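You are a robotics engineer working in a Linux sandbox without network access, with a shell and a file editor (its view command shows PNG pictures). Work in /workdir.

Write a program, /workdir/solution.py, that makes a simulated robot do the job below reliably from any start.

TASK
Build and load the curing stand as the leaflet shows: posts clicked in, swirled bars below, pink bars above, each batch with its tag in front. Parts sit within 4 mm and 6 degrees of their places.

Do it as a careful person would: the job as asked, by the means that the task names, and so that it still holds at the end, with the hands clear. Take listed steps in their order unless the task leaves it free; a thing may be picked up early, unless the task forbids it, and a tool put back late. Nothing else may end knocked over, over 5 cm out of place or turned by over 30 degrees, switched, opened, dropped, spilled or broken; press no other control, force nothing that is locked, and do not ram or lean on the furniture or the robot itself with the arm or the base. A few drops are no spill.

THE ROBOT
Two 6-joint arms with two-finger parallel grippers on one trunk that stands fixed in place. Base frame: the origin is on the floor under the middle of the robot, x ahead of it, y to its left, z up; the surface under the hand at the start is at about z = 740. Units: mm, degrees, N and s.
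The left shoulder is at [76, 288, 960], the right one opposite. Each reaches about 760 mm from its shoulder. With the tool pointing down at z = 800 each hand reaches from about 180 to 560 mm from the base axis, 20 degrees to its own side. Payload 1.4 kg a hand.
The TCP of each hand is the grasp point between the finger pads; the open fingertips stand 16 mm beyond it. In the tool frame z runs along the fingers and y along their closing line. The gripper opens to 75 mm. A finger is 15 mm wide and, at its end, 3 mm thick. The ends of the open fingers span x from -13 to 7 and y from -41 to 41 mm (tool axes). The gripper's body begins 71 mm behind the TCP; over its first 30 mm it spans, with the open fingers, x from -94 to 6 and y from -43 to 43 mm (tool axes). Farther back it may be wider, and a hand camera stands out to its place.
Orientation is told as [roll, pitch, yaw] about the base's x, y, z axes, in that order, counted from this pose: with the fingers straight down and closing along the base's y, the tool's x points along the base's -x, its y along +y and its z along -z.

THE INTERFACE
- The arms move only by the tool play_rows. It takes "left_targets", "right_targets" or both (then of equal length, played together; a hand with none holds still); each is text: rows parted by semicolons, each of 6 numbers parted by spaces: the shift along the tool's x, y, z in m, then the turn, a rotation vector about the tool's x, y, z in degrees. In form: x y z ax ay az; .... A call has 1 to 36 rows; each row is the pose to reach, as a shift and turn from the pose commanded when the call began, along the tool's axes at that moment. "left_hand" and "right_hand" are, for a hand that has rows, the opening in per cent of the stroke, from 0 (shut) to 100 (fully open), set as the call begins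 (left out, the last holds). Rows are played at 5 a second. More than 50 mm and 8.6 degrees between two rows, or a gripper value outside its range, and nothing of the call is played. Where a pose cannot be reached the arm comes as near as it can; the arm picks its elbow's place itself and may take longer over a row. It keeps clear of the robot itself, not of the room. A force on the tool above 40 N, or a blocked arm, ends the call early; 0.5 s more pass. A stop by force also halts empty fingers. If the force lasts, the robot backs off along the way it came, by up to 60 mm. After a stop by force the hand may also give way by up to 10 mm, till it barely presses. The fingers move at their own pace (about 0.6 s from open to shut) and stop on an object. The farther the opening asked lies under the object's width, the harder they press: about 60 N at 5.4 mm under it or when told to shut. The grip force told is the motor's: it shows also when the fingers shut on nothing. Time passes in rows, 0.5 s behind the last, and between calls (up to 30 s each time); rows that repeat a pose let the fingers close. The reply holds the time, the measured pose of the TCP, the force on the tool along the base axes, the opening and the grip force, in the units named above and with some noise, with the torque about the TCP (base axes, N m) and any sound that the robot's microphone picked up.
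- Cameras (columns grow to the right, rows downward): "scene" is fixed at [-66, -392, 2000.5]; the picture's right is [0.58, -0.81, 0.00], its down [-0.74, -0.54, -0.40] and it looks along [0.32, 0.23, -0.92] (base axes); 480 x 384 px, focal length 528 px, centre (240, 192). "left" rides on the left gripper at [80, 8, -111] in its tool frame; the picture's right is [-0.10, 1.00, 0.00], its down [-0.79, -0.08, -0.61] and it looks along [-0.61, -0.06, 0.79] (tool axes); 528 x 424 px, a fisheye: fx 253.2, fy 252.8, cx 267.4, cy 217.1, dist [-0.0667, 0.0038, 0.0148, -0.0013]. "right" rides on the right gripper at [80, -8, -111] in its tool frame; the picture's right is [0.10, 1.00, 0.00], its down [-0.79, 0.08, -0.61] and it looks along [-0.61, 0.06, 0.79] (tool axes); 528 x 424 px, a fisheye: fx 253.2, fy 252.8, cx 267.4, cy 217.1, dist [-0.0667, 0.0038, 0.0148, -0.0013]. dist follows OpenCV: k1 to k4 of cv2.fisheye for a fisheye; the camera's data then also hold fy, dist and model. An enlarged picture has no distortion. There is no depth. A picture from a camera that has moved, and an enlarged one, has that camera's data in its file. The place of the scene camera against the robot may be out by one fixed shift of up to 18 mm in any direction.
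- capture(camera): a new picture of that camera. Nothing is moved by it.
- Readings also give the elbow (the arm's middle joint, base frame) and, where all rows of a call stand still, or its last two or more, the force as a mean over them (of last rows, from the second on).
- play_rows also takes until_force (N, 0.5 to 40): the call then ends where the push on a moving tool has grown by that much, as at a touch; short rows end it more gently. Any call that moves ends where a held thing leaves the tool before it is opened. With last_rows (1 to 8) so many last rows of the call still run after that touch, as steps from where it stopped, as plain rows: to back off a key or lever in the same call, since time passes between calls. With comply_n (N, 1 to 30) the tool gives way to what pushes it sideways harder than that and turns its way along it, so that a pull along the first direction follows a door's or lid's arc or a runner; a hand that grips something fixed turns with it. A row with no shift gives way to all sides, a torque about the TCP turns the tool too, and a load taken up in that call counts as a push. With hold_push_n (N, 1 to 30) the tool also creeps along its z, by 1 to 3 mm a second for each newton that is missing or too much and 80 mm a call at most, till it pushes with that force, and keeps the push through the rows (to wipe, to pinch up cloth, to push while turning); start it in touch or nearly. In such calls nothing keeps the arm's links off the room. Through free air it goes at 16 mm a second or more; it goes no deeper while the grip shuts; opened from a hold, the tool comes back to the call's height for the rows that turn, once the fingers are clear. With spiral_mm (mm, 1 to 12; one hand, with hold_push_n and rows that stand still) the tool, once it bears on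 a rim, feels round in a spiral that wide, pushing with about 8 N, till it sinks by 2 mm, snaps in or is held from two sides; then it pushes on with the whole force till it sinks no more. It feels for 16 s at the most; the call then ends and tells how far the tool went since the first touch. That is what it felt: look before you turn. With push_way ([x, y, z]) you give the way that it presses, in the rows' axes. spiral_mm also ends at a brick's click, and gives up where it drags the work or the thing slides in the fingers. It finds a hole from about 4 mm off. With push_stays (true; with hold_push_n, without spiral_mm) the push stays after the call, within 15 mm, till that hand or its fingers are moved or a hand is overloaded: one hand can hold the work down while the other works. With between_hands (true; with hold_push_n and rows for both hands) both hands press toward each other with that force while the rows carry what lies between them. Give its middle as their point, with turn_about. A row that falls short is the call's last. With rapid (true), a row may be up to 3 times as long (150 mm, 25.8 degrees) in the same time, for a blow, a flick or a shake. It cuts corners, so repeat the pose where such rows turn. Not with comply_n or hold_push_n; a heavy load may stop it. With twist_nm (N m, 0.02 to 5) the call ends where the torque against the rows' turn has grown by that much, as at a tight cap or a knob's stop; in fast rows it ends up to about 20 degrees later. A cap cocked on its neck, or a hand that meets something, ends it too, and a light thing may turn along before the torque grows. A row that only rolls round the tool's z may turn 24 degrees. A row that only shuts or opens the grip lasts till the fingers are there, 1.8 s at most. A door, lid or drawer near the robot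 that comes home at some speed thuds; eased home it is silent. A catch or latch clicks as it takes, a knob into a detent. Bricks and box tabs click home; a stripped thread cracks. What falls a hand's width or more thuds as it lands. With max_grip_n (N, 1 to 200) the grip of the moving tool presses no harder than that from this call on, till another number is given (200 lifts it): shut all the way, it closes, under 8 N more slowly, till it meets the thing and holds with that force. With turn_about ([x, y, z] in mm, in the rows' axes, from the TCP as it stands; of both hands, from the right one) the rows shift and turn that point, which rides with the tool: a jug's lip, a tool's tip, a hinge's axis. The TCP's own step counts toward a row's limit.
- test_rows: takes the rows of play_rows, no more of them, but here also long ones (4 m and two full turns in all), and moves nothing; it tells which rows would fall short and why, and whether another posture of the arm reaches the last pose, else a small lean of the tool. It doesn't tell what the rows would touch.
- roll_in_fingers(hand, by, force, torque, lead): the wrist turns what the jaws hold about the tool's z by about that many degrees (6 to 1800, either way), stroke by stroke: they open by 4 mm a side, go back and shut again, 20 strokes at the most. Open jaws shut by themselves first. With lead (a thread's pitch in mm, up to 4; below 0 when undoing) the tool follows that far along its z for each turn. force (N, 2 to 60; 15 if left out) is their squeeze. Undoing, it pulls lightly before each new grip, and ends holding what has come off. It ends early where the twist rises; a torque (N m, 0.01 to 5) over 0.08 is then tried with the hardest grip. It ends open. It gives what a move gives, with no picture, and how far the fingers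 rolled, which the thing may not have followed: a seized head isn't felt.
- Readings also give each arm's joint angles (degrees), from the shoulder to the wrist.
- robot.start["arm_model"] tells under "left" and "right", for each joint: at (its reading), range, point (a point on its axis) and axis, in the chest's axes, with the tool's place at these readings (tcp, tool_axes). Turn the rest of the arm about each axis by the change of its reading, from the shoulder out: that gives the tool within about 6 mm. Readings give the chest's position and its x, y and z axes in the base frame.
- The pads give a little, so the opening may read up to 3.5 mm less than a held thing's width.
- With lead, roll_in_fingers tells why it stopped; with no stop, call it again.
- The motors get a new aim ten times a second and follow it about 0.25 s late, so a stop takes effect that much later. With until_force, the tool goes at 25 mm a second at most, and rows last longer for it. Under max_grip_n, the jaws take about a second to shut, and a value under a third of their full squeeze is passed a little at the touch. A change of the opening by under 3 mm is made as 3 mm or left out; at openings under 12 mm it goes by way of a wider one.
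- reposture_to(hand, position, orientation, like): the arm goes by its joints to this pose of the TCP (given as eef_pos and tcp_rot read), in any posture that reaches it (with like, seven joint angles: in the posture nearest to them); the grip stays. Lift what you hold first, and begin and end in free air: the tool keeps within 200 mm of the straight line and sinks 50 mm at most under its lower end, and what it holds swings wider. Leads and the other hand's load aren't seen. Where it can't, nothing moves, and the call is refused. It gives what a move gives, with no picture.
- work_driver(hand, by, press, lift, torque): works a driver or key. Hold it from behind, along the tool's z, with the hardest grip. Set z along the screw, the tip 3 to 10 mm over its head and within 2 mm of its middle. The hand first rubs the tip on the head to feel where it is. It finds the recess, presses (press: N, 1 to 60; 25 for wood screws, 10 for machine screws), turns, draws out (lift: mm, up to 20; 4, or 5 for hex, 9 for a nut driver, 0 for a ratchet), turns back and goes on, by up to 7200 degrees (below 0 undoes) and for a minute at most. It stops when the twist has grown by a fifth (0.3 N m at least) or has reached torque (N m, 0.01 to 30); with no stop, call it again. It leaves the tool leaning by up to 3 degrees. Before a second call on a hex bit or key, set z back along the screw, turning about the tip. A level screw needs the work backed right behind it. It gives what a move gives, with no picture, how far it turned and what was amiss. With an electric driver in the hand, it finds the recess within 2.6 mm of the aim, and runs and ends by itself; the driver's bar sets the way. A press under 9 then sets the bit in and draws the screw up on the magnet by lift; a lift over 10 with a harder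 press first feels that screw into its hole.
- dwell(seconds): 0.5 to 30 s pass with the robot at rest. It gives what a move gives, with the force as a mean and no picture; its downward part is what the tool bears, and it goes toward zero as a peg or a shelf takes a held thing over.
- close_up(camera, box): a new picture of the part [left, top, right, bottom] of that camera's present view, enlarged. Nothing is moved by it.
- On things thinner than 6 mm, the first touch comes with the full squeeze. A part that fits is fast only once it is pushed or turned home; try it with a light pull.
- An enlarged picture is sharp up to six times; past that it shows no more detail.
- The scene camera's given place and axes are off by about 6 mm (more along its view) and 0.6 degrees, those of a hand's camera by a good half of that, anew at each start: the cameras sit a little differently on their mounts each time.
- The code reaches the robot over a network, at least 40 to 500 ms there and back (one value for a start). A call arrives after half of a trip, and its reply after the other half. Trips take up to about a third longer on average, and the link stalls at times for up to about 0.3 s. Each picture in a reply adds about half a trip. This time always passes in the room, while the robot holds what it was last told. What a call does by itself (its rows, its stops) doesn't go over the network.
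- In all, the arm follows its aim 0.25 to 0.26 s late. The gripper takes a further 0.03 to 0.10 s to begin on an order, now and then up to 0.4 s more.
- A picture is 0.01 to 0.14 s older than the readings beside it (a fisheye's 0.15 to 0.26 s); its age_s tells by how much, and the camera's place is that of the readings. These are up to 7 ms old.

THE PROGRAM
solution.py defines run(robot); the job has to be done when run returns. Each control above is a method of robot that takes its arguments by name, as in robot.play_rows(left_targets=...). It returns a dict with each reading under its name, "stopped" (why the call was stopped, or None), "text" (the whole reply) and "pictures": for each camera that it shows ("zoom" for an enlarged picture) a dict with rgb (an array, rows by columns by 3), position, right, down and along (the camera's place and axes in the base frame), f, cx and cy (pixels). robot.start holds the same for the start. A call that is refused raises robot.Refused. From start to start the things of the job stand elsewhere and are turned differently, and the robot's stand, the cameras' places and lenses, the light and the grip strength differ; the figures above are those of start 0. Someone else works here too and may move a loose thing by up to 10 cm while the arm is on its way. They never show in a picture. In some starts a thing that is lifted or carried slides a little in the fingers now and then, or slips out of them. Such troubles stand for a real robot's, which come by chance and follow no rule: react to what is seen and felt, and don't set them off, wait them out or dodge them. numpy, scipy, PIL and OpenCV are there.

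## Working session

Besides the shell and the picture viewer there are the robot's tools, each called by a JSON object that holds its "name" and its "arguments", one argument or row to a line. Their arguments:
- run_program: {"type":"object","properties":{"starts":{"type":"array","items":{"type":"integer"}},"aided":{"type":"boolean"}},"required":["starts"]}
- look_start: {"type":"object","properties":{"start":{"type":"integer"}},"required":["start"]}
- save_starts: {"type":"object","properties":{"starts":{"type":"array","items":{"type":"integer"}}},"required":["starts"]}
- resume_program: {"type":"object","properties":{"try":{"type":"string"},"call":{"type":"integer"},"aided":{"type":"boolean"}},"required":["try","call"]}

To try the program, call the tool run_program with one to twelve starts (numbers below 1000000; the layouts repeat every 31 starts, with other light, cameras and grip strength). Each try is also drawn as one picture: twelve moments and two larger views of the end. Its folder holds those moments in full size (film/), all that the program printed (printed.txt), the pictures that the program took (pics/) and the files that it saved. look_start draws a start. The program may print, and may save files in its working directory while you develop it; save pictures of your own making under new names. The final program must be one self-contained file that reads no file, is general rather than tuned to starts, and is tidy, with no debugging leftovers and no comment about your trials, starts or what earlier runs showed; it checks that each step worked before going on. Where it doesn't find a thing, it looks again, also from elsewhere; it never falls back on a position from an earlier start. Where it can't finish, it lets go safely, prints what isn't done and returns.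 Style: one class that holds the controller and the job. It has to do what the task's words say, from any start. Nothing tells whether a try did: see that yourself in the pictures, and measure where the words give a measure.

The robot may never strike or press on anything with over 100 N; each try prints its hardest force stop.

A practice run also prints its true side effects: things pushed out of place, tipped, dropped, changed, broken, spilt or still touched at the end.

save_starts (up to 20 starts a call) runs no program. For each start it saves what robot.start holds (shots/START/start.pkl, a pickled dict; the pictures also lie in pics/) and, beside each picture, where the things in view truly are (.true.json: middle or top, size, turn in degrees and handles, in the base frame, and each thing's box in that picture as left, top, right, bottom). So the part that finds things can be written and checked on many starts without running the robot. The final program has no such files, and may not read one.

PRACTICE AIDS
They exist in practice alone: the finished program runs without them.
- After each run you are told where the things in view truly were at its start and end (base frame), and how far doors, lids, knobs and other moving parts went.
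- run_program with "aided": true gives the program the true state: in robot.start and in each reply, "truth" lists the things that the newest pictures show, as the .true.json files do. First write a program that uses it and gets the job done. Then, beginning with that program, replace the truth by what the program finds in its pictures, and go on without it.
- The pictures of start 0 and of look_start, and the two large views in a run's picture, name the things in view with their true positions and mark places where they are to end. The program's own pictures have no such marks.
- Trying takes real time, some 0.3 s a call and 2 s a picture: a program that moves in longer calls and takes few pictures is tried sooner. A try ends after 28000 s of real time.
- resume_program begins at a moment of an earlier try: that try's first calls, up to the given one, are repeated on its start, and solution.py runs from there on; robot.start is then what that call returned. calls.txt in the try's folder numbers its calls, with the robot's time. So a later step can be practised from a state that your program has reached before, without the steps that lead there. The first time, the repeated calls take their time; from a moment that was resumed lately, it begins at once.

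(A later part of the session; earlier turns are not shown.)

```bash
cd /workdir; cat parts/d_moving.py parts/e_job.py
```

```text
    # ------------------------------------------------------------ moving

    def note(self, *words):
        pass

    def play(self, hand, aims, opening=None, **options):
        """Commands the tool through the poses, one to a row; False where the robot stopped on the way."""
        skin_points = hand_points(round(max(self.opening(hand), opening or 0)))
        if opening is not None:
            options[hand + '_hand'] = float(np.clip(opening / 0.75, 0, 100))
        aims = list(aims)
        for _ in range(len(aims) // 12 + 6):
            path = [self.aim[hand]]
            while aims and len(path) <= 36:
                step = offset(path[-1], aims[0])
                share = 1 / (int(max(np.linalg.norm(step[:3]) / 44, np.linalg.norm(step[3:]) / 8.3)) + 1)
                aim = aims.pop(0) if share == 1 else nudged(path[-1], share * step)
                intrusion = np.clip(1 - gap(apply(aim, skin_points), ROBOT), 0, 5)
                path.append(pose((intrusion, 0, 0)) @ aim)
            rows = [offset(np.eye(4), inv(path[0]) @ aim) * [1e-3, 1e-3, 1e-3, 1, 1, 1] for aim in path[1:]]
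            options[hand + '_targets'] = ';'.join(' '.join('%.5f' % v for v in row) for row in rows)
            self.reply = self.robot.play_rows(**options)
            short = re.search(r'out of reach.*?row (\d+)', self.reply['text'])
            way = np.linalg.norm(offset(path[0], path[-1]) * [1, 1, 1, 3, 3, 3])
            self.aim[hand], self.aim_doubt[hand] = path[-1], self.aim_doubt[hand] + LOST_AIM * (0.002 + way / 4000)
            if short or self.reply['stopped']:
                self.aim[hand], self.aim_doubt[hand] = self.reading(hand), 4 * LOST_AIM
            if 'heard' in self.reply['text'] or self.reply['stopped']:
                self.note('STOP', self.reply['stopped'], [l for l in self.reply['text'].split('\n') if 'heard' in l], self.opening(hand))
            self.check_hold(hand)
            if self.reply['stopped']:
                return False
            if short:
                self.note('SHORT', len(path) - 1, [l[55:] for l in self.reply['text'].split('\n') if 'out of reach' in l])
                aims = path[int(short[1]) + 2:] + aims
            if not aims:
                break
        return True

    def check_hold(self, hand):
        part = self.held(hand)
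        if part and (self.opening(hand) < 0.6 * STYLES[part.kind].width or 'left the tool' in (self.reply['stopped'] or '')):
            part.T, part.hand = self.true_pose(hand) @ part.grip, None
            raise Trouble('the %s slipped out' % part.kind, part)

    def posture(self, hand, T, least_bend=0.0):
        return joints(hand, self.read_pose(hand, T), least_bend)

    def aim_for(self, hand, q, lead=0.0, push=(0, 0, 0)):
        """The command, led by some degrees, under which the arm rests at q and pushes so with the foot of its load."""
        part, (T, J), torque = self.held(hand), chain(hand, q), 0
        if part:
            style = STYLES[part.kind]
            arm = T[:3, :3] @ apply(part.grip, (0, 0, -style.foot))
            torque = (np.degrees(J[:3].T) @ np.add(push, (0, 0, style.weight)) + J[3:].T @ np.cross(arm, push)) / 1000
        return chain(hand, q + lead + np.degrees(torque / STIFFNESS))[0]

    def correct_aim(self, hand, lack, scatter):
        """Learns where the commanded pose truly is from the degrees by which joints fell short of their places."""
        H, P = np.linalg.inv(chain(hand, self.angles(hand))[1]), self.aim_doubt[hand]
        gain = P @ H.T @ np.linalg.inv(H @ P @ H.T + np.diag(scatter ** 2))
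        self.aim[hand], self.aim_doubt[hand] = nudged(self.aim[hand], -gain @ lack), P - gain @ H @ P

    def glide(self, hand, targets, pace=35.0, opening=None, by_joints=False, push=(0, 0, 0)):
        """Moves the tool through true poses, on straight lines or by its joints, leading each by its friction."""
        corners = [self.reading(hand)] + [self.read_pose(hand, T) for T in targets]
        mark, sense, aims = joints(hand, corners[0]), np.zeros(6), []
        for A, B in zip(corners, corners[1:]):
            step, a, b = offset(A, B), joints(hand, A), joints(hand, B)
            n = int(1.5 * max(np.linalg.norm(step[:3]) / pace, np.linalg.norm(step[3:]) / 6, np.abs(b - a).max() / 7)) + 2
            for u in np.minimum(np.arange(1, n + 2) / n, 1):
                u = u * u * (3 - 2 * u)
                q = a + u * (b - a) if by_joints else joints(hand, nudged(A, step * u))
                moved = np.abs(q - mark) > 0.06
                sense, mark = np.where(moved, np.sign(q - mark), sense), np.where(moved, q, mark)
                aims.append(self.aim_for(hand, q, sense * friction(q), push))
        arrived = self.play(hand, aims, opening)
        self.note('glide', hand, offset(corners[-1], self.reading(hand)), 'q', q, q - self.angles(hand), sense)
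        if arrived and by_joints:
            self.correct_aim(hand, q - self.angles(hand), np.where(sense, 0.2, 0.8))
        return arrived

    def misses(self, hand, goal, tip, swing):
        """The miss of a point of the tool from its place in the read pose goal, and the joints' effect on it.

        With swing the sideways miss is taken from the arc that the shoulder alone would describe."""
        now, J, rows = self.reading(hand), chain(hand, self.angles(hand))[1], np.eye(6)
        rows[:3, 3:] = np.radians(np.cross(now[:3, :3] @ tip, np.eye(3)))
        arc = rows[:3] @ J[:, 1]
        rows[:2] -= swing * np.outer(arc[:2] / arc[2], rows[2])
        return rows @ offset(now, goal), rows @ J

    def pulse(self, hand, step):
        """Turns the joints by a small step with a short pulse, after which friction holds them."""
        q = self.angles(hand)
        pulse = np.sign(step) * (friction(q) + self.stickiness[hand]) + step / PULSE_GAIN
        if not self.play(hand, [self.aim_for(hand, q, pulse)] * 2 + [self.aim_for(hand, q + step)]):
            return False
        lack = (q + step - self.angles(hand)) / PULSE_GAIN
        self.pulsed(hand, q, step, pulse)
        self.correct_aim(hand, lack, np.where(step, 0.3 + 0.5 * np.abs(step), 1.5))
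        self.stickiness[hand] = np.clip(self.stickiness[hand] + 0.25 * np.clip(lack * np.sign(step), -0.4, 0.4), -0.4, 0.6)
        return True

    def shoulder_turn(self, hand, q, height):
        """The step of the joints that lifts the tool by the shoulder alone."""
        return np.eye(6)[1] * height / chain(hand, q)[1][2, 1]

    def trim(self, hand, T, slack, tip=PAD, swing=False, pulses=20):
        """Pulses the joints until the tool is at a true pose.

        All joints make the rough steps; the light ones of the wrist make the fine ones."""
        goal, trace = self.read_pose(hand, T), []
        for _ in range(pulses):
            miss, J = self.misses(hand, goal, tip, swing)
            share = np.abs(miss) / slack
            trace.append('%.1f%s' % (share.max(), 'xyzrpw'[share.argmax()]))
            if share.max() < 1:
                break
            if share[2:5].max() > 1 or np.abs(miss[:2]).max() > 2.2:
                J = J / [[1.5], [1.5], [2], [0.5], [0.5], [0.5]]
                step = np.linalg.solve(J.T @ J + 0.3 * np.eye(6), J.T @ (miss / [1.5, 1.5, 2, 0.5, 0.5, 0.5]))
                step[np.abs(step) < 0.15] = 0
                trace[-1] += '*'
            else:
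                step = np.r_[0, 0, 0, np.linalg.solve(J[[0, 1, 5], 3:], (miss * (share > 0.6))[[0, 1, 5]])]
                step[np.abs(step) < 0.3 * np.abs(step).max()] = 0
            if not self.pulse(hand, step / max(np.abs(step).max() / 1.5, 1)):
                break
        self.note('trim', hand, ' '.join(trace), offset(goal, self.reading(hand)), 'st', self.stickiness[hand])

    def pulsed(self, *a):
        pass

    def swung(self, hand, T, height):
        """The true pose that lies so much higher than T by a turn of the shoulder alone."""
        q = self.posture(hand, T)
        return self.true_pose(hand, chain(hand, q + self.shoulder_turn(hand, q, height))[0])

    def swing(self, hand, height):
        """Raises or lowers the tool by the shoulder alone: friction holds the other joints, so the way is exact."""
        q = self.angles(hand)
        turn = self.shoulder_turn(hand, q, height)
        lead = np.sign(turn) * friction(q)
        return self.play(hand, [self.aim_for(hand, q, lead + u * turn) for u in (0.3, 0.55, 0.75, 0.9, 1, 1)])

    def press(self, hand, q, forces):
        """Pushes straight down from the posture q with one force after the other."""
        return self.play(hand, [self.aim_for(hand, q, push=(0, 0, -force)) for force in forces])

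    def set_fingers(self, hand, opening, force=None):
        options = {} if force is None else {'max_grip_n': force}
        self.play(hand, [self.aim[hand]] * (2 if opening else 6), opening, **options)

    # ------------------------------------------------------------ finding a way

    def reaches(self, hand, T, margin=6.0):
        return joint_margin(self.posture(hand, T)) >= margin

    def obstacles(self, but=None):
        return solids([(part.T, BOXES[part.kind]) for part in self.parts
                       if part.T is not None and part.hand is None and part is not but] + self.keep_out)

    def clearance(self, hand, T, carried, obstacles):
        """How far points carried by the tool at T stay from the table, the robot and the obstacles."""
        points = apply(T, carried)
        room = gap(points, obstacles)
        return min(room, gap(apply(self.read_pose(hand, T), carried), ROBOT)) if points[:, 0].min() < 210 else room

    def route(self, hand, start, goal, carried, obstacles):
        """The corners of a clear and low way by the joints from start to goal; None if there is none.

        It passes higher than a bar stands and keeps 14 mm from everything, except near its ends."""
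        ends = [(T[:3, 3], min(self.clearance(hand, T, carried, obstacles) - 2.5, 1.5)) for T in (start, goal)]

        def tool_at(q):
            return self.true_pose(hand, chain(hand, q)[0])

        def passable(a, b):
            step = offset(tool_at(a), tool_at(b))
            n = int(max(np.linalg.norm(step[:3]) / 10, np.linalg.norm(step[3:]) / 4)) + 1
            for k in sorted(range(1, n + 1), key=lambda k: k % 4):
                T = tool_at(a + (b - a) * k / n)
                needed = min(14, *(least + 0.2 * np.linalg.norm(T[:2, 3] - p[:2]) for p, least in ends))
                if self.clearance(hand, T, carried, obstacles) < needed:
                    return False
            return True

        def lifts(T, height):
            """Postures over T at a height: straight up, or leaning or drawn aside, as far as the arm reaches."""
            outward = unit((T[:3, 3] - shoulder(hand)) * [1, 1, 0])
            ahead, lean = np.eye(6)[0], np.r_[0, 0, 0, np.cross(outward, [0, 0, 1])]
            for step in (0 * lean, 15 * lean, 30 * ahead, -30 * ahead, 30 * lean, 15 * lean - 40 * ahead, 70 * ahead):
                q = self.posture(hand, nudged(raised(T, max(height - T[2, 3], 0)), step), 18).clip(JOINT_LOW, JOINT_HIGH)
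                if passable(self.posture(hand, T), q):
                    yield q

        heights = [start[2, 3], goal[2, 3]]
        if np.linalg.norm(offset(start, goal)[:2]) > 40:
            heights += [TABLE + 2 * BAR[2] + 10 - (carried @ T[2, :3]).min() for T in (start, goal)]
        for height in np.arange(min(max(heights), 1000), 1030, 20):
            ups = list(islice(lifts(start, height), 3))
            for down in islice(lifts(goal, height), 3 if ups else 0):
                for up in ups:
                    if passable(up, down):
                        corners = [start, tool_at(up), tool_at(down), goal]
                        return [B for A, B in zip(corners, corners[1:]) if np.abs(offset(A, B)).max() > 1] or [goal]
        return None

    def held(self, hand):
        return next((part for part in self.parts if part.hand == hand), None)

    @staticmethod
    def loaded_hand(kind, grip):
        """Points on the skin of the hand and of the part that it holds."""
        return np.vstack([hand_points(STYLES[kind].width)] + [apply(grip, skin(low, high, 14)) for low, high in BOXES[kind]])

    def travel(self, hand, goal, opening=None):
        """Takes the tool, with what it holds, round everything to a true pose."""
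        other = 'left' if hand == 'right' else 'right'
        if np.linalg.norm(self.true_pose(other)[:3, 3] - REST[other][:3, 3]) > 40 and goal is not REST[hand]:
            self.travel(other, REST[other])
        if opening and opening < self.opening(hand) - 3:
            self.set_fingers(hand, opening)
        part = self.held(hand)
        carried = self.loaded_hand(part.kind, part.grip) if part else hand_points(opening or round(self.opening(hand)))
        corners = self.route(hand, self.true_pose(hand), goal, carried, self.obstacles())
        if corners is None:
            raise Trouble('the %s hand finds no clear way' % hand)
        if not self.glide(hand, corners, 30 if part else 40, opening, by_joints=True):
            raise Trouble('the %s hand was stopped: %s' % (hand, self.reply['stopped']))
    # ------------------------------------------------------------ finding the parts

    def look_from(self, hand, place, yaw=0.0, tilt=0.0, opening=None):
        """A view from a place, or from the nearest one toward the resting place that the arm reaches."""
        T = pose(place, tool_turn(yaw, tilt))
        for _ in range(40):
            if self.reaches(hand, T, 8):
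                break
            T = nudged(T, np.r_[8 * unit((REST[hand][:3, 3] - T[:3, 3]) * [1, 1, 0]), 0, 0, 0])
        self.travel(hand, T, opening)
        return self.capture(hand)

    def survey_shelves(self, hand):
        first = self.view_from(hand, self.robot.start['pictures'][hand])
        first.opening = self.robot.start[hand + '_opening']
        middle = 0.0 if self.bottom.T is None else self.bottom.T[1, 3]
        for x, y in ((340, 50), (320, -70), (320, 160), (400, 50), (270, 50)):
            view = self.look_from(hand, (x, middle + y * SIDE[hand], 985), opening=75)
            self.calibrate([first, view])
            self.adopt(view, self.find_shelves(view))
            if view.support.get('bottom shelf', 0) > 0.7 and self.green.T is not None:
                return
        raise Trouble('the shelves were not found')

    def survey_rack(self, hand):
        for x, y in ((45, 70), (20, 0), (60, 130)):
            view = self.look_from(hand, (*apply(self.bottom.T, (x, y * SIDE[hand], 0))[:2], 915), tilt=22)
            self.register(view)
            if self.rack.T is None and (guess := self.find_rack(view)):
                self.adopt(view, guess)
            if self.rack.T is not None:
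                return view
        raise Trouble('the rack was not found')

    def survey_bars(self, kind, hand, base):
        """Looks along the table on the hand's side, and further afield while bars are missing."""
        bars, views = [part for part in self.parts if part.kind == kind and not part.done], []
        for bar in bars:
            bar.T = bar.stripes = None
        for y, xs in ((215, (70, -60, -180)), (310, (-150, -30, 70)), (120, (100, -30, -160))):
            for x in xs:
                place = self.bottom.T[:2, 3] + (x, y * SIDE[hand])
                views.append(self.look_from(hand, (*place, 915 if y > 200 else 960), -80 * SIDE[hand], opening=75))
                self.register(views[-1])
            start = pose((410, self.bottom.T[1, 3] + (y + 35) * SIDE[hand], TABLE + BAR[2]))
            for support, seen, T in self.bar_candidates(views, start, (270, 150), 100):
                if bars and seen == kind and not self.occupied(apply(T, lattice(3 - BAR, BAR - 3, 12))):
                    self.note('bar', kind, support, T[:2, 3], heading(T))
                    self.set_in(bars.pop(), base, inv(base.T) @ T)
            if not bars:
                return
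        raise Trouble('a %s was not found' % kind, bars[0])

    def views_round(self, hand, place):
        """Views of a place from above, from one side after the other."""
        for x, y in ((0, 0), (-20, 90), (-20, -90), (110, 0), (-90, 0)):
            view = self.look_from(hand, (max(place[0] + x, 290), place[1] + y, 985), opening=None if self.held(hand) else 75)
            self.register(view)
            yield view

    def refind_mark(self, mark, hand):
        """Looks for a shelf or the rack that has been moved or has fallen."""
        others = [other.T[:3, 3] for other in self.marks if other is not mark]
        levels = [TABLE + (RACK[2] if mark is self.rack else 0)]
        if mark is self.green and mark.T[2, 3] > TABLE + POST_BODY:
            levels.append(TABLE + SHELF_TOP + POST_BODY)
        for view in self.views_round(hand, mark.T[:2, 3]):
            if view.support.get(mark.kind, 0) < 0.75:
                trials = [T for z in levels for T in self.search([view], mark.kind, pose((*mark.T[:2, 3], z), rz(heading(mark.T))),
                                                                 (200, 140), np.arange(-45, 46, 3), 14)]
                fits = [(*self.fit([view], mark, T, [4, 4, 3, 1.5, 1.5, 1.5]), T[2, 3]) for T in trials
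                        if np.linalg.norm(others - T[:3, 3], axis=1).min() > 70]
                T, support, z = max(fits, key=lambda fit: fit[1] * len(self.showing(view, mark, fit[0])) ** 0.5, default=(None, 0, 0))
                self.note('refind', mark.kind, support, None if T is None else offset(mark.T, T))
                if support > 0.5:
                    mark.T = pose((*T[:2, 3], z), rz(heading(T)))
                    self.doubt(mark, 50 * LYING, afresh=True)
                    self.carry_along()
                    self.register(view, {mark.kind: T})
            if view.support.get(mark.kind, 0) >= 0.75:
                return
        raise Trouble('the %s was not found again' % mark.kind)

    def refind_part(self, part, hand):
        """Looks for a bar or a tag that has been moved or has fallen, on the table and on the shelves."""
        last, views, foot = part.T, [], STYLES[part.kind].foot
        if part.base is self.rack:
            return self.refind_mark(self.rack, hand)
        part.T = part.stripes = None
        grounds = [(self.table, TABLE + foot, (2.5, 2.5, 0.01, 0.01, 1, 2.5))]
        if 'bar' in part.kind:
            grounds += [(shelf, shelf.T[2, 3] + 12 + foot, (2.5, 2.5, 4, 6, 4, 2.5)) for shelf in (self.bottom, self.green)]
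        for view in self.views_round(hand, last[:2, 3]):
            views.append(view)
            found = [(support, T, base) for base, z, spread in grounds if len(views) > 2
                     for support, kind, T in self.candidates(views, part.kind, pose((*last[:2, 3], z), rz(heading(last))), (150, 150), spread)
                     if kind == part.kind and (base is self.table or (np.abs(apply(inv(base.T), T[:3, 3])[:2]) < (57, 170)).all())]
            if found:
                support, T, base = max(found, key=lambda item: item[0])
                self.note('refound', part.kind, support, offset(last, T))
                return self.set_in(part, base, inv(base.T) @ T)
        if 'bar' not in part.kind:
            raise Trouble('the %s was not found again' % part.kind)
        self.survey_bars(part.kind, 'left' if part.kind == BATCH['left'] else 'right', self.table)

    def of_kind(self, kind):
        return [part for part in self.parts if part.kind == kind and part.T is not None]

    @staticmethod
    def set_in(part, base, seat):
        part.T, part.base, part.seat = base.T @ seat, base, seat

    def survey(self):
        rack_views = []
        self.rest()
        for hand in ('left', 'right'):
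            self.survey_shelves(hand)
            rack_views.append(self.survey_rack(hand))
            if hand == 'left':
                for y in RACK_POSTS:
                    self.set_in(self.new_part('post'), self.rack, pose((0, y, RACK[2] - 2)))
            for _ in POCKETS:
                self.new_part(BATCH[hand])
            self.survey_bars(BATCH[hand], hand, self.bottom)
        # Until here the bars rode with the shelf, whose place in the room was still being learnt.
        for bar in self.of_kind('swirled bar') + self.of_kind('pink bar'):
            self.set_in(bar, self.table, bar.T)
        seats = [pose((0, y, 15)) for y in RACK_TAGS]
        face = lattice((-1.5, -20, 0), (-1.5, 20, 16), 4)
        seats.sort(key=lambda seat: np.median(self.colours(rack_views, self.rack.T @ seat, face) @ PINK))
        for kind, seat in zip(('swirl tag', 'rose tag'), seats):
            self.set_in(self.new_part(kind), self.rack, seat)
        self.fence()

    def fence(self):
        """Keeps the hands off the leaflet, which leans back behind all the parts, and off the next workplace."""
        foot = max(self.rack.T[0, 3] + 50, *(part.T[0, 3] + 15 for part in self.parts))
        self.keep_out += [(pose((foot, self.bottom.T[1, 3], TABLE), ry(30)), np.array([((0, -300, 40), (60, 300, 330))], float)),
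                         (pose(self.bottom.T[:3, 3]), np.array([((-260, -700, 0), (200, -415, 70))], float))]
```

```bash
cd /workdir; cat parts/f_job.py
```

```text
    # ------------------------------------------------------------ planning a transfer

    def grasps(self, part, goal, awkward):
        """Ways to hold a part, the likeliest first; awkward ones are off its middle or by the fingertips.

        Each gives the hand, the part's turn at the pick and at the goal (it looks the same either way),
        the tool's pose in the part's frame, and how far the tool leans sideways at the pick."""
        def grasp(tilt, shift=(0, 0, 0)):
            R = tool_turn(0, tilt)
            return pose(np.array([0, 0, STYLES[part.kind].height]) + shift - R @ PAD, R)

        def bearing(hand, T):
            return np.degrees(np.arctan2(*(T[:3, 3] - shoulder(hand))[1::-1])) - heading(T)

        hands = sorted(SIDE, key=lambda hand: -SIDE[hand] * (part.T[1, 3] + goal[1, 3]))
        if part.kind == 'post':
            swings = (0, 25, -25, 50, -50)
            return [(hand, bearing(hand, part.T) + a, bearing(hand, goal) + b, grasp(tilt), 0)
                    for tilt, hand, b, a in product((43, 50) if awkward else (15, 22, 29, 36), hands, swings, swings)]
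        if part.kind == 'green shelf':
            return [(hand, 0, 0, grasp(tilt, (0, 48 * awkward * SIDE[hand], 0)), 0)
                    for tilt, hand in product((10, 5, 15, 0, 20, -5), hands)]
        if 'tag' in part.kind:
            return [(hand, 0, 0, grasp(tilt), lean) for lean, tilt, hand in
                    product((3, -3, 9, -9) if awkward else (0, 6, -6), (20, 25, 15, 30, 35, 40), hands)]
        shifts = ((0, 0, 9), (-20, 0, 9), (20, 0, 9)) if awkward else ((0, 0, 0),)
        return [(hand, flip, 0, grasp(tilt, shift), lean) for shift, lean, tilt, hand, flip in
                product(shifts, (0, 7, -7, 14, -14, 21, -21), (10, 20, 0, 28, -10, 35), hands, (0, 180))]

    def suits(self, plan, spare):
        """Whether the arm reaches both ends of a plan, and the fingers fit there, with that much to spare."""
        hand, style = plan.hand, STYLES[plan.part.kind]
        pick, place = plan.part.T @ plan.taking, plan.base.T @ plan.seat @ plan.grasp
        entry = plan.base.T @ self.mouth(plan.part.kind, plan.seat) @ plan.grasp
        if not all(self.reaches(hand, tool, margin + spare) for tool, margin in (
                (pick, 2), (place, 4), (entry, 3), (raised(pick, style.clear), -1), (raised(entry, 15), 1))):
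            return False
        itself, points = solids([(plan.part.T, BOXES[plan.part.kind])]), hand_points(plan.opening)
        return (all(gap(apply(raised(pick, z), points), itself) >= min(2.2 + spare / 3, 3.8, style.room) for z in (0, 10, 20))
                and all(self.clearance(hand, raised(T, z), hand_points(opening), plan.others) >= min(spare, style.room)
                        for T, opening in ((pick, plan.opening), (place, style.width + 8), (entry, style.width)) for z in (0, 15, 30)))

    def plan(self, parts, base, *seats):
        """A way to bring one of the parts to one of the seats on the base, with room to spare if there is any; else None."""
        demands = (8, False), (5, False), (2.5, False), (4, True), (2, True), (0.5, False), (0.5, True)
        for (spare, awkward), part, seat in product(demands, parts, seats):
            style, others = STYLES[part.kind], self.obstacles(part)
            for hand, turn, end_turn, grasp, lean in self.grasps(part, base.T @ seat, awkward):
                pad = apply(grasp, PAD)
                plan = Bag(hand=hand, part=part, base=base, seat=seat @ pose(R=rz(end_turn)), turn=pose(R=rz(turn)), grasp=grasp,
                           taking=pose(R=rz(turn)) @ pose(pad, rx(lean)) @ pose(-pad) @ grasp, spare=spare, others=others)
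                ends = part.T @ plan.taking, base.T @ plan.seat @ grasp
                if any(joint_margin(joints(hand, T)) < -12 for T in ends):
                    continue
                for plan.opening in style.width + np.array([16, 13, 10, 8, 20]):
                    if self.suits(plan, spare):
                        if self.route(hand, *(raised(T, style.depth + 10) for T in ends), self.loaded_hand(part.kind, inv(grasp)), others):
                            self.note('plan', part.kind, part.number, hand, 'turn', turn, end_turn, 'tilt', np.degrees(np.arcsin(grasp[0, 2])), 'lean', lean, 'at', pad, 'open', plan.opening, 'spare', spare)
                            return plan
                        break
        return None

    # ------------------------------------------------------------ taking and setting parts

    def follow(self, view, part):
        """Refits a part that stands where it was last seen; False if it is not there."""
        if part.number < len(self.marks):
            return view.support.get(part.kind, 0) > 0.7
        for wide in (1, 3):
            T, support = self.fit([view], part, part.T, STYLES[part.kind].spread * wide)
            self.note('follow', part.kind, part.number, offset(part.T, T), support)
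            if support > 0.66:
                self.set_in(part, part.base, inv(part.base.T) @ T)
                return True
        return False

    def approach(self, plan):
        """Looks at the part from just above it; False if the plan no longer suits what is seen."""
        hand, part, style = plan.hand, plan.part, STYLES[plan.part.kind]
        self.travel(hand, raised(part.T @ plan.taking, style.clear), plan.opening)
        view = self.look(hand)
        if not self.follow(view, part):
            raise Trouble('the %s is not where it was' % part.kind, part)
        for other in self.parts:
            if other is not part and other.T is not None and other.base is self.table and np.linalg.norm(offset(other.T, part.T)[:3]) < 90:
                self.follow(view, other)
        plan.others = self.obstacles(part)
        return np.linalg.norm(offset(view.tool, raised(part.T @ plan.taking, style.clear))[:3]) < 12 and self.suits(plan, 0.6 * min(plan.spare, 5))

    def check_grip(self, view, part):
        """Refits the held part, which as a rule can only have slid down, else more widely."""
        play = STYLES[part.kind].play
        for spread in (play, np.maximum(3 * play, (4, 0, 0, 0, 6, 0))):
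            T, support = self.fit([view], part, view.tool @ part.grip, spread, apply(view.tool, PAD))
            self.note('grip', part.kind, offset(view.tool @ part.grip, T), support)
            if support > 0.6:
                part.grip = inv(view.tool) @ T
                return

    def sight(self, view, part, base):
        """Measures the held part and its base in one view; gives the base's pose as the tool's readings would have it."""
        view.tool = self.true_pose(part.hand)
        self.check_grip(view, part)
        if base is self.table:
            return base.T
        under = self.fit([view], base, base.T, (1.5, 1.5, 2, 0.3, 0.3, 0.3))[0]
        if STYLES[part.kind].narrow:
            close = self.enlarged(view, self.foot(part))
            T, support = self.fit([close], part, view.tool @ part.grip, STYLES[part.kind].play.clip(0, 0.3), apply(view.tool, PAD))
            u0 = under
            under, s2 = self.fit([close], base, under, (0.3, 0.3, 0.03, 0.01, 0.01, 0.02))
            self.note('close', offset(view.tool @ part.grip, T), support, offset(u0, under)[:3], s2, offset(base.T, u0)[:3])
            self.zoomed(close, part, T, base, under)
            part.grip = inv(view.tool) @ T
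        return under

    def zoomed(self, *a):
        pass

    def foot(self, part):
        return apply(self.true_pose(part.hand) @ part.grip, (0, 0, -STYLES[part.kind].foot))

    def take(self, plan):
        hand, part, style = plan.hand, plan.part, STYLES[plan.part.kind]

        def pick(height=0.0):
            return raised(part.T @ plan.taking, height)

        self.trim(hand, pick(style.clear), 1.5 * GRASP_SLACK)
        self.glide(hand, [pick()], 15)
        self.trim(hand, pick(), GRASP_SLACK, pulses=5)
        self.note('at grasp', offset(pick(), self.true_pose(hand)))
        if offset(pick(), self.true_pose(hand))[2] > 6:
            self.glide(hand, [pick(style.clear)], 15)
            raise Trouble('the fingers do not pass the %s' % part.kind, part)
        step = offset(inv(plan.taking) @ plan.turn, inv(self.true_pose(hand)) @ part.T @ plan.turn) * [1, 0, 1, 0, 1, 0]
        self.set_fingers(hand, 0, style.force)
        self.note('closed', self.opening(hand), self.reply[hand + '_grip_force'])
        if not style.width - 5 < self.opening(hand) < style.width + 2:
            self.set_fingers(hand, plan.opening)
            self.glide(hand, [pick(style.clear)], 15)
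            raise Trouble('the fingers missed the %s' % part.kind, part)
        plan.source = pick()
        part.hand, part.grip, part.base, part.done = hand, nudged(inv(plan.grasp), step), None, False
        if part.kind == 'swirled bar':
            self.learn_stripes(self.capture(hand), part)
        self.glide(hand, [raised(plan.source, style.depth + 10)], 8)

    def hover(self, part, mouth):
        """The tool's pose from which the shoulder alone would swing the held part down to a pose."""
        return self.swung(part.hand, mouth @ inv(part.grip), HOVER)

    @staticmethod
    def mouth(kind, seat):
        """Where a part enters its seat; a post leans, so that the hole's rim guides the edge of its peg."""
        style = STYLES[kind]
        if kind == 'post':
            return seat @ pose((-POST_SHORT, 0, 0), ry(POST_LEAN)) @ pose((0, 0, style.foot))
        return raised(seat, style.depth)

    def line_up(self, part, base, mouth, slack):
        """Steers the held part, by sight, over the mouth of its seat."""
        hand = part.hand
        for k in range(6):
            view = self.look(hand)
            if base is not self.table and view.support.get(base.kind, 0) < 0.5:
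                raise Trouble('the %s is not where it was' % base.kind, base)
            hover = self.hover(part, self.sight(view, part, base) @ mouth)
            tip = apply(part.grip, (0, 0, -STYLES[part.kind].foot))
            miss = self.misses(hand, self.read_pose(hand, hover), tip, True)[0]
            self.note('miss', miss)
            if k and (np.abs(miss) < 1.3 * slack).all():
                return
            if np.linalg.norm(miss * [1, 1, 0.5, 2, 2, 2]) > 12:
                self.travel(hand, raised(hover, 6))
            else:
                self.trim(hand, hover, slack, tip, True)

    def miss(self, part, T):
        """How far the held part is from a pose by the readings."""
        return offset(T, self.true_pose(part.hand) @ part.grip)

    def land(self, part, base, mouth):
        """Swings the lined-up part down and says whether it has entered.

        Resting on the rim it is at a known height, which shows how far its distance from the camera was misjudged."""
        hand = part.hand
        for _ in range(3):
            self.swing(hand, min(-6 - self.miss(part, base.T @ mouth)[2], -5))
            view = self.capture(hand)
            under = self.sight(view, part, base)
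            miss = self.miss(part, under @ mouth)
            flex = miss[2] - self.miss(part, base.T @ mouth)[2]
            self.note('in', self.miss(part, base.T @ mouth), 'seen', miss, self.reply[hand + '_wrist_force'])
            if miss[2] < -2.5:
                return np.abs(miss[3:5]).max() < 5
            if flex > (0.8 if STYLES[part.kind].narrow else 1.6):
                ray = self.foot(part) - (view.tool @ view.mount)[:3, 3]
                if STYLES[part.kind].narrow and miss[2] < 7:
                    part.grip = inv(view.tool) @ pose(-ray * miss[2] / ray[2]) @ view.tool @ part.grip
                break
        return False

    def feel_in(self, post, place):
        """Lands the leaning post, slides it on till its peg catches in the hole and rights it; says whether it has sunk in."""
        hand = post.hand
        for _ in range(3):
            height = self.foot(post)[2] - place[2, 3]
            if height < 0.3:
                break
            self.swing(hand, -4 - height)
        q, start, ahead = self.angles(hand), self.foot(post), place[:3, 0]
        way = unit(ahead @ self.misses(hand, self.reading(hand), apply(post.grip, (0, 0, -PEG_DOWN)), False)[1][:3, 3:5])
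        leads = [friction(q) * np.r_[0, 1, 0, way + 1.2 * rock * way[::-1] * [1, -1], 0] for rock in (0, 1, 1, -1, -1, 0)]
        for force in (1.0, 1.5, 2.0, 2.5, 3.0):
            self.play(hand, [self.aim_for(hand, q, lead, force * ahead - [0, 0, 3]) for lead in leads])
            self.note('slid', force, apply(inv(place), start), (self.foot(post) - start) @ place[:3, :3])
            if (self.foot(post) - start) @ ahead > 2.5:
                break
        upright = pose(self.foot(post) + [0, 0, PEG_DOWN - 3], place[:3, :3])
        self.glide(hand, [upright @ inv(post.grip)], 2.5, push=0.5 * ahead - [0, 0, 5])
        miss = self.miss(post, self.sight(self.capture(hand), post, self.bottom) @ inv(self.bottom.T) @ place)
        self.note('in', self.miss(post, place), 'seen', miss, self.reply[hand + '_wrist_force'])
        return miss[2] < PEG_DOWN - 4 and np.linalg.norm(miss[:2]) < 5

    def click_home(self, post, place):
        """Presses a post that stands in its hole, ever harder, till it clicks."""
        hand = post.hand
        self.glide(hand, [place @ inv(post.grip)], 6)
        self.note('down', self.miss(post, place), self.reply[hand + '_wrist_force'])
        q, force = self.angles(hand), 0
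        for more in (10, 17, 21, 25, 29, 33):
            pressed = self.press(hand, q, np.r_[np.linspace(force, more, 4)[1:], more, more])
            force, clicked = more, 'snap' in self.reply['text']
            self.note('press', force, self.miss(post, place), self.reply[hand + '_wrist_force'], clicked)
            if clicked or not pressed:
                break
        if pressed:
            self.press(hand, self.angles(hand), np.linspace(force, 0, 6)[1:])
        return clicked

    def put(self, part, base, seat):
        """Lands the held part lightly on its seat, time and again and ever farther from the middle, until it goes in."""
        hand, style, mouth = part.hand, STYLES[part.kind], self.mouth(part.kind, seat)
        self.travel(hand, raised(self.hover(part, base.T @ mouth), 6))
        for k in range(14):
            aside = pose(rz(137 * k) @ [0.7 * style.slack[0] * max(k - 1, 0) ** 0.5, 0, 0])
            self.line_up(part, base, aside @ mouth, style.slack)
            if part.kind == 'post':
                if self.feel_in(part, base.T @ seat) and self.click_home(part, base.T @ seat):
                    return
            elif self.land(part, base, mouth) and self.lower(part, base, seat):
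                return
            height = self.miss(part, base.T @ mouth)[2]
            if height < -4 or part.kind == 'post':
                self.glide(hand, [raised(self.true_pose(hand), HOVER + 4 - height)], 10)
            else:
                self.swing(hand, max(HOVER + 2 - height, 5))
        raise Trouble('the %s does not go in' % part.kind)

    def stand(self, part, seat):
        """Holds the part plumb and just clear of the table, since it would spring over if let go under a push."""
        hand = part.hand
        self.travel(hand, raised(self.hover(part, seat), 6))
        for _ in range(8):
            self.line_up(part, self.table, seat, np.array([3, 3, 2.5, 0.6, 0.6, 3]))
            for _ in range(5):
                height = self.miss(part, seat)[2]
                if height < 2.2 or not self.pulse(hand, self.shoulder_turn(hand, self.angles(hand), 1.5 - min(height, 3.5))):
                    break
            self.sight(self.look(hand), part, self.table)
            miss = self.miss(part, seat)
            self.note('in', miss, 'seen', miss, self.reply[hand + '_wrist_force'])
            if 0.4 < miss[2] < 3 and abs(miss[3:] @ seat[:3, 1]) < 1.2:
                return
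            self.swing(hand, 4)

    def lower(self, part, base, seat):
        """Lowers a part that has entered its seat and says whether it has reached the bottom."""
        hand = part.hand
        for beyond in (2, 7):
            self.glide(hand, [raised(base.T @ seat, -beyond) @ inv(part.grip)], 6)
            self.note('down', self.miss(part, base.T @ seat), self.reply[hand + '_wrist_force'])
            if self.miss(part, base.T @ seat)[2] < 1.5:
                break
        miss = self.miss(part, self.sight(self.capture(hand), part, base) @ seat)
        self.note('seen', miss)
        return self.sits(part.kind, miss)

    @staticmethod
    def sits(kind, miss):
        """Whether a part that misses its seat by so much is down in it at every corner."""
        rise = miss[2] + np.radians(np.abs(miss[3:5])) @ BOXES[kind][:, 1, 1::-1].max(0)
        return rise < 3.5 and np.linalg.norm(miss[:2]) < 4 and np.abs(miss[3:]).max() < 5

    def let_go(self, part, base, seat):
        """Opens the fingers, draws back and sees whether the part sits in its place."""
        hand, style = part.hand, STYLES[part.kind]
        if base is self.table:
            T = self.true_pose(hand) @ part.grip
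            seat = pose((*T[:2, 3], seat[2, 3]), rz(heading(T)))
        part.hand = None
        self.set_in(part, base, seat)
        self.set_fingers(hand, style.width + (16 if base is self.table else 9))
        if part is self.green:
            self.doubt(part, 5 * LYING, afresh=True)
        self.doubt(self.bottom, LYING)
        self.glide(hand, [raised(self.true_pose(hand), style.clear)], 12)
        view = self.look(hand)
        if part.kind != 'post':
            self.check_seat(view, part)
        part.done = base is not self.table

    def check_seat(self, view, part):
        """Raises Trouble unless the part is seen in its seat."""
        for spread in ((1, 1, 0.5, 0.5, 1, 1), (2, 2, 4, 4, 4, 3)):
            T, support = self.fit([view], part, part.T, spread)
            self.note('result', part.kind, offset(part.T, T), support)
            if support > 0.66 and self.sits(part.kind, offset(part.T, T)):
                return
        if support < 0.66:
            raise Trouble('the %s is not seen in its place' % part.kind, part)
        self.set_in(part, part.base, inv(part.base.T) @ T)
        raise Trouble('the %s sits badly' % part.kind)

    def transfer(self, planner):
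        """Carries out what the planner proposes, asking it anew where a close look shows things otherwise."""
        if not self.held(self.task.hand):
            for k in range(5):
                plan = planner()
                if plan is None:
                    raise Trouble('no arm reaches')
                self.task = plan
                if k == 0:
                    self.checkpoint(plan.part.kind.replace(' ', '_'))
                if self.approach(plan):
                    break
            self.take(plan)
        part, base, seat = self.task.part, self.task.base, self.task.seat
        if base is self.table:
            self.stand(part, seat)
        else:
            self.put(part, base, seat)
        self.let_go(part, base, seat)

    # ------------------------------------------------------------ the leaflet's steps

    def next_bar(self, shelf, kind):
        """Fills the pockets from the far end; a pocket beyond the first arm's reach is served by way of a nearer one."""
        seats, bars = [pose((0, y, POCKET_FLOOR + BAR[2])) for y in POCKETS], self.of_kind(kind)
        loose = sorted((bar for bar in bars if not bar.done), key=lambda bar: (bar.base is not shelf, bar.T[0, 3]))
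        filled = {np.abs(POCKETS - bar.seat[1, 3]).argmin(): bar for bar in bars if bar.done}
        side = 1 if kind == BATCH['left'] else -1
        empty = sorted((k for k in range(6) if k not in filled), key=lambda k: side * k)
        passing = [bar for k, bar in filled.items() if side * k > side * empty[0]]
        plan = self.plan(passing + loose[:1], shelf, seats[empty[0]])
        for choice, k in product((loose[:1], loose[1:]), empty):
            plan = plan or self.plan(choice, shelf, seats[k])
        return plan

    def next_post(self):
        posts = self.of_kind('post')
        x, y = HOLES[sum(post.done for post in posts)]
        loose = sorted((post for post in posts if not post.done), key=lambda post: (post.base is self.rack, -y * post.T[1, 3]))
        return self.plan(loose, self.bottom, pose((x, y, SHELF_TOP)))

    def aside(self, tag):
        """A plan to stand a tag on the table: where the swirled bars were, or else beyond the pink ones."""
        def spots(xs, ys, yaws):
            return [pose((x, self.bottom.T[1, 3] + y, TABLE + TAG[2]), rz(yaw)) for y, x, yaw in product(ys, xs, yaws)]

        obstacles, room = self.obstacles(tag), lattice((-30, -42, 0), (50, 42, 30), 10)
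        beyond = sorted(spots(range(280, 460, 20), range(-370, -330, 5), (0,)), key=lambda T: -gap(apply(T, room), obstacles, 40.0))
        return self.plan([tag], self.table, *spots((260, 300), (235, 260), (70, 0)), *beyond[:4])

    def fill(self, kind, planner, finished=lambda part: part.done):
        troubles = 0
        while not all(finished(part) for part in self.parts if part.kind == kind):
            try:
                self.transfer(planner)
            except Trouble as trouble:
                self.note('TROUBLE', trouble)
                self.checkpoint('trouble')
                troubles += 1
                if troubles > 5:
                    raise
                self.recover(trouble.missing)

    def recover(self, missing):
        """Draws the working hand up, and looks for what has gone missing."""
        hand = self.task.hand
        self.glide(hand, [raised(self.true_pose(hand), np.clip(900 - self.true_pose(hand)[2, 3], 20, 50))], 12)
        if missing is None:
            self.look(hand)
        elif missing.number < len(self.marks):
            self.refind_mark(missing, hand)
        else:
            self.refind_part(missing, hand)

    def give_up(self):
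        """Sets what is held down where it came from, and takes the hands away."""
        hand, part = self.task.hand, self.held(self.task.hand)
        if part:
            with suppress(Trouble):
                self.travel(hand, raised(self.task.source, STYLES[part.kind].depth + 10))
                self.glide(hand, [self.task.source], 8)
            part.hand = None
            self.set_fingers(hand, STYLES[part.kind].width + 12)
            self.glide(hand, [raised(self.true_pose(hand), STYLES[part.kind].clear)], 12)
        self.rest()

    def rest(self):
        for hand in SIDE:
            self.travel(hand, REST[hand])

    def checkpoint(self, name):
        pass

    def build(self):
        bottom, green, slot = self.bottom, self.green, pose((SLOT_X, 0, SLOT_FLOOR + TAG[2]))
        swirl_tag, rose_tag = self.of_kind('swirl tag'), self.of_kind('rose tag')
        self.fill('swirled bar', lambda: self.next_bar(bottom, 'swirled bar'))
        self.fill('swirl tag', lambda: self.plan(swirl_tag, bottom, slot))
        # The built stand bars the way to the rack, so the rose tag waits on the table for its turn.
        self.fill('rose tag', lambda: self.aside(rose_tag[0]), lambda tag: tag.base is not self.rack)
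        self.fill('post', self.next_post)
        self.fill('green shelf', lambda: self.plan([green], bottom, pose((0, 0, SHELF_TOP + POST_BODY))))
        self.fill('pink bar', lambda: self.next_bar(green, 'pink bar'))
        self.fill('rose tag', lambda: self.plan(rose_tag, green, slot))
        self.rest()

    def work(self):
        self.survey()
        self.build()


def run(robot):
    Job(robot).work()
```

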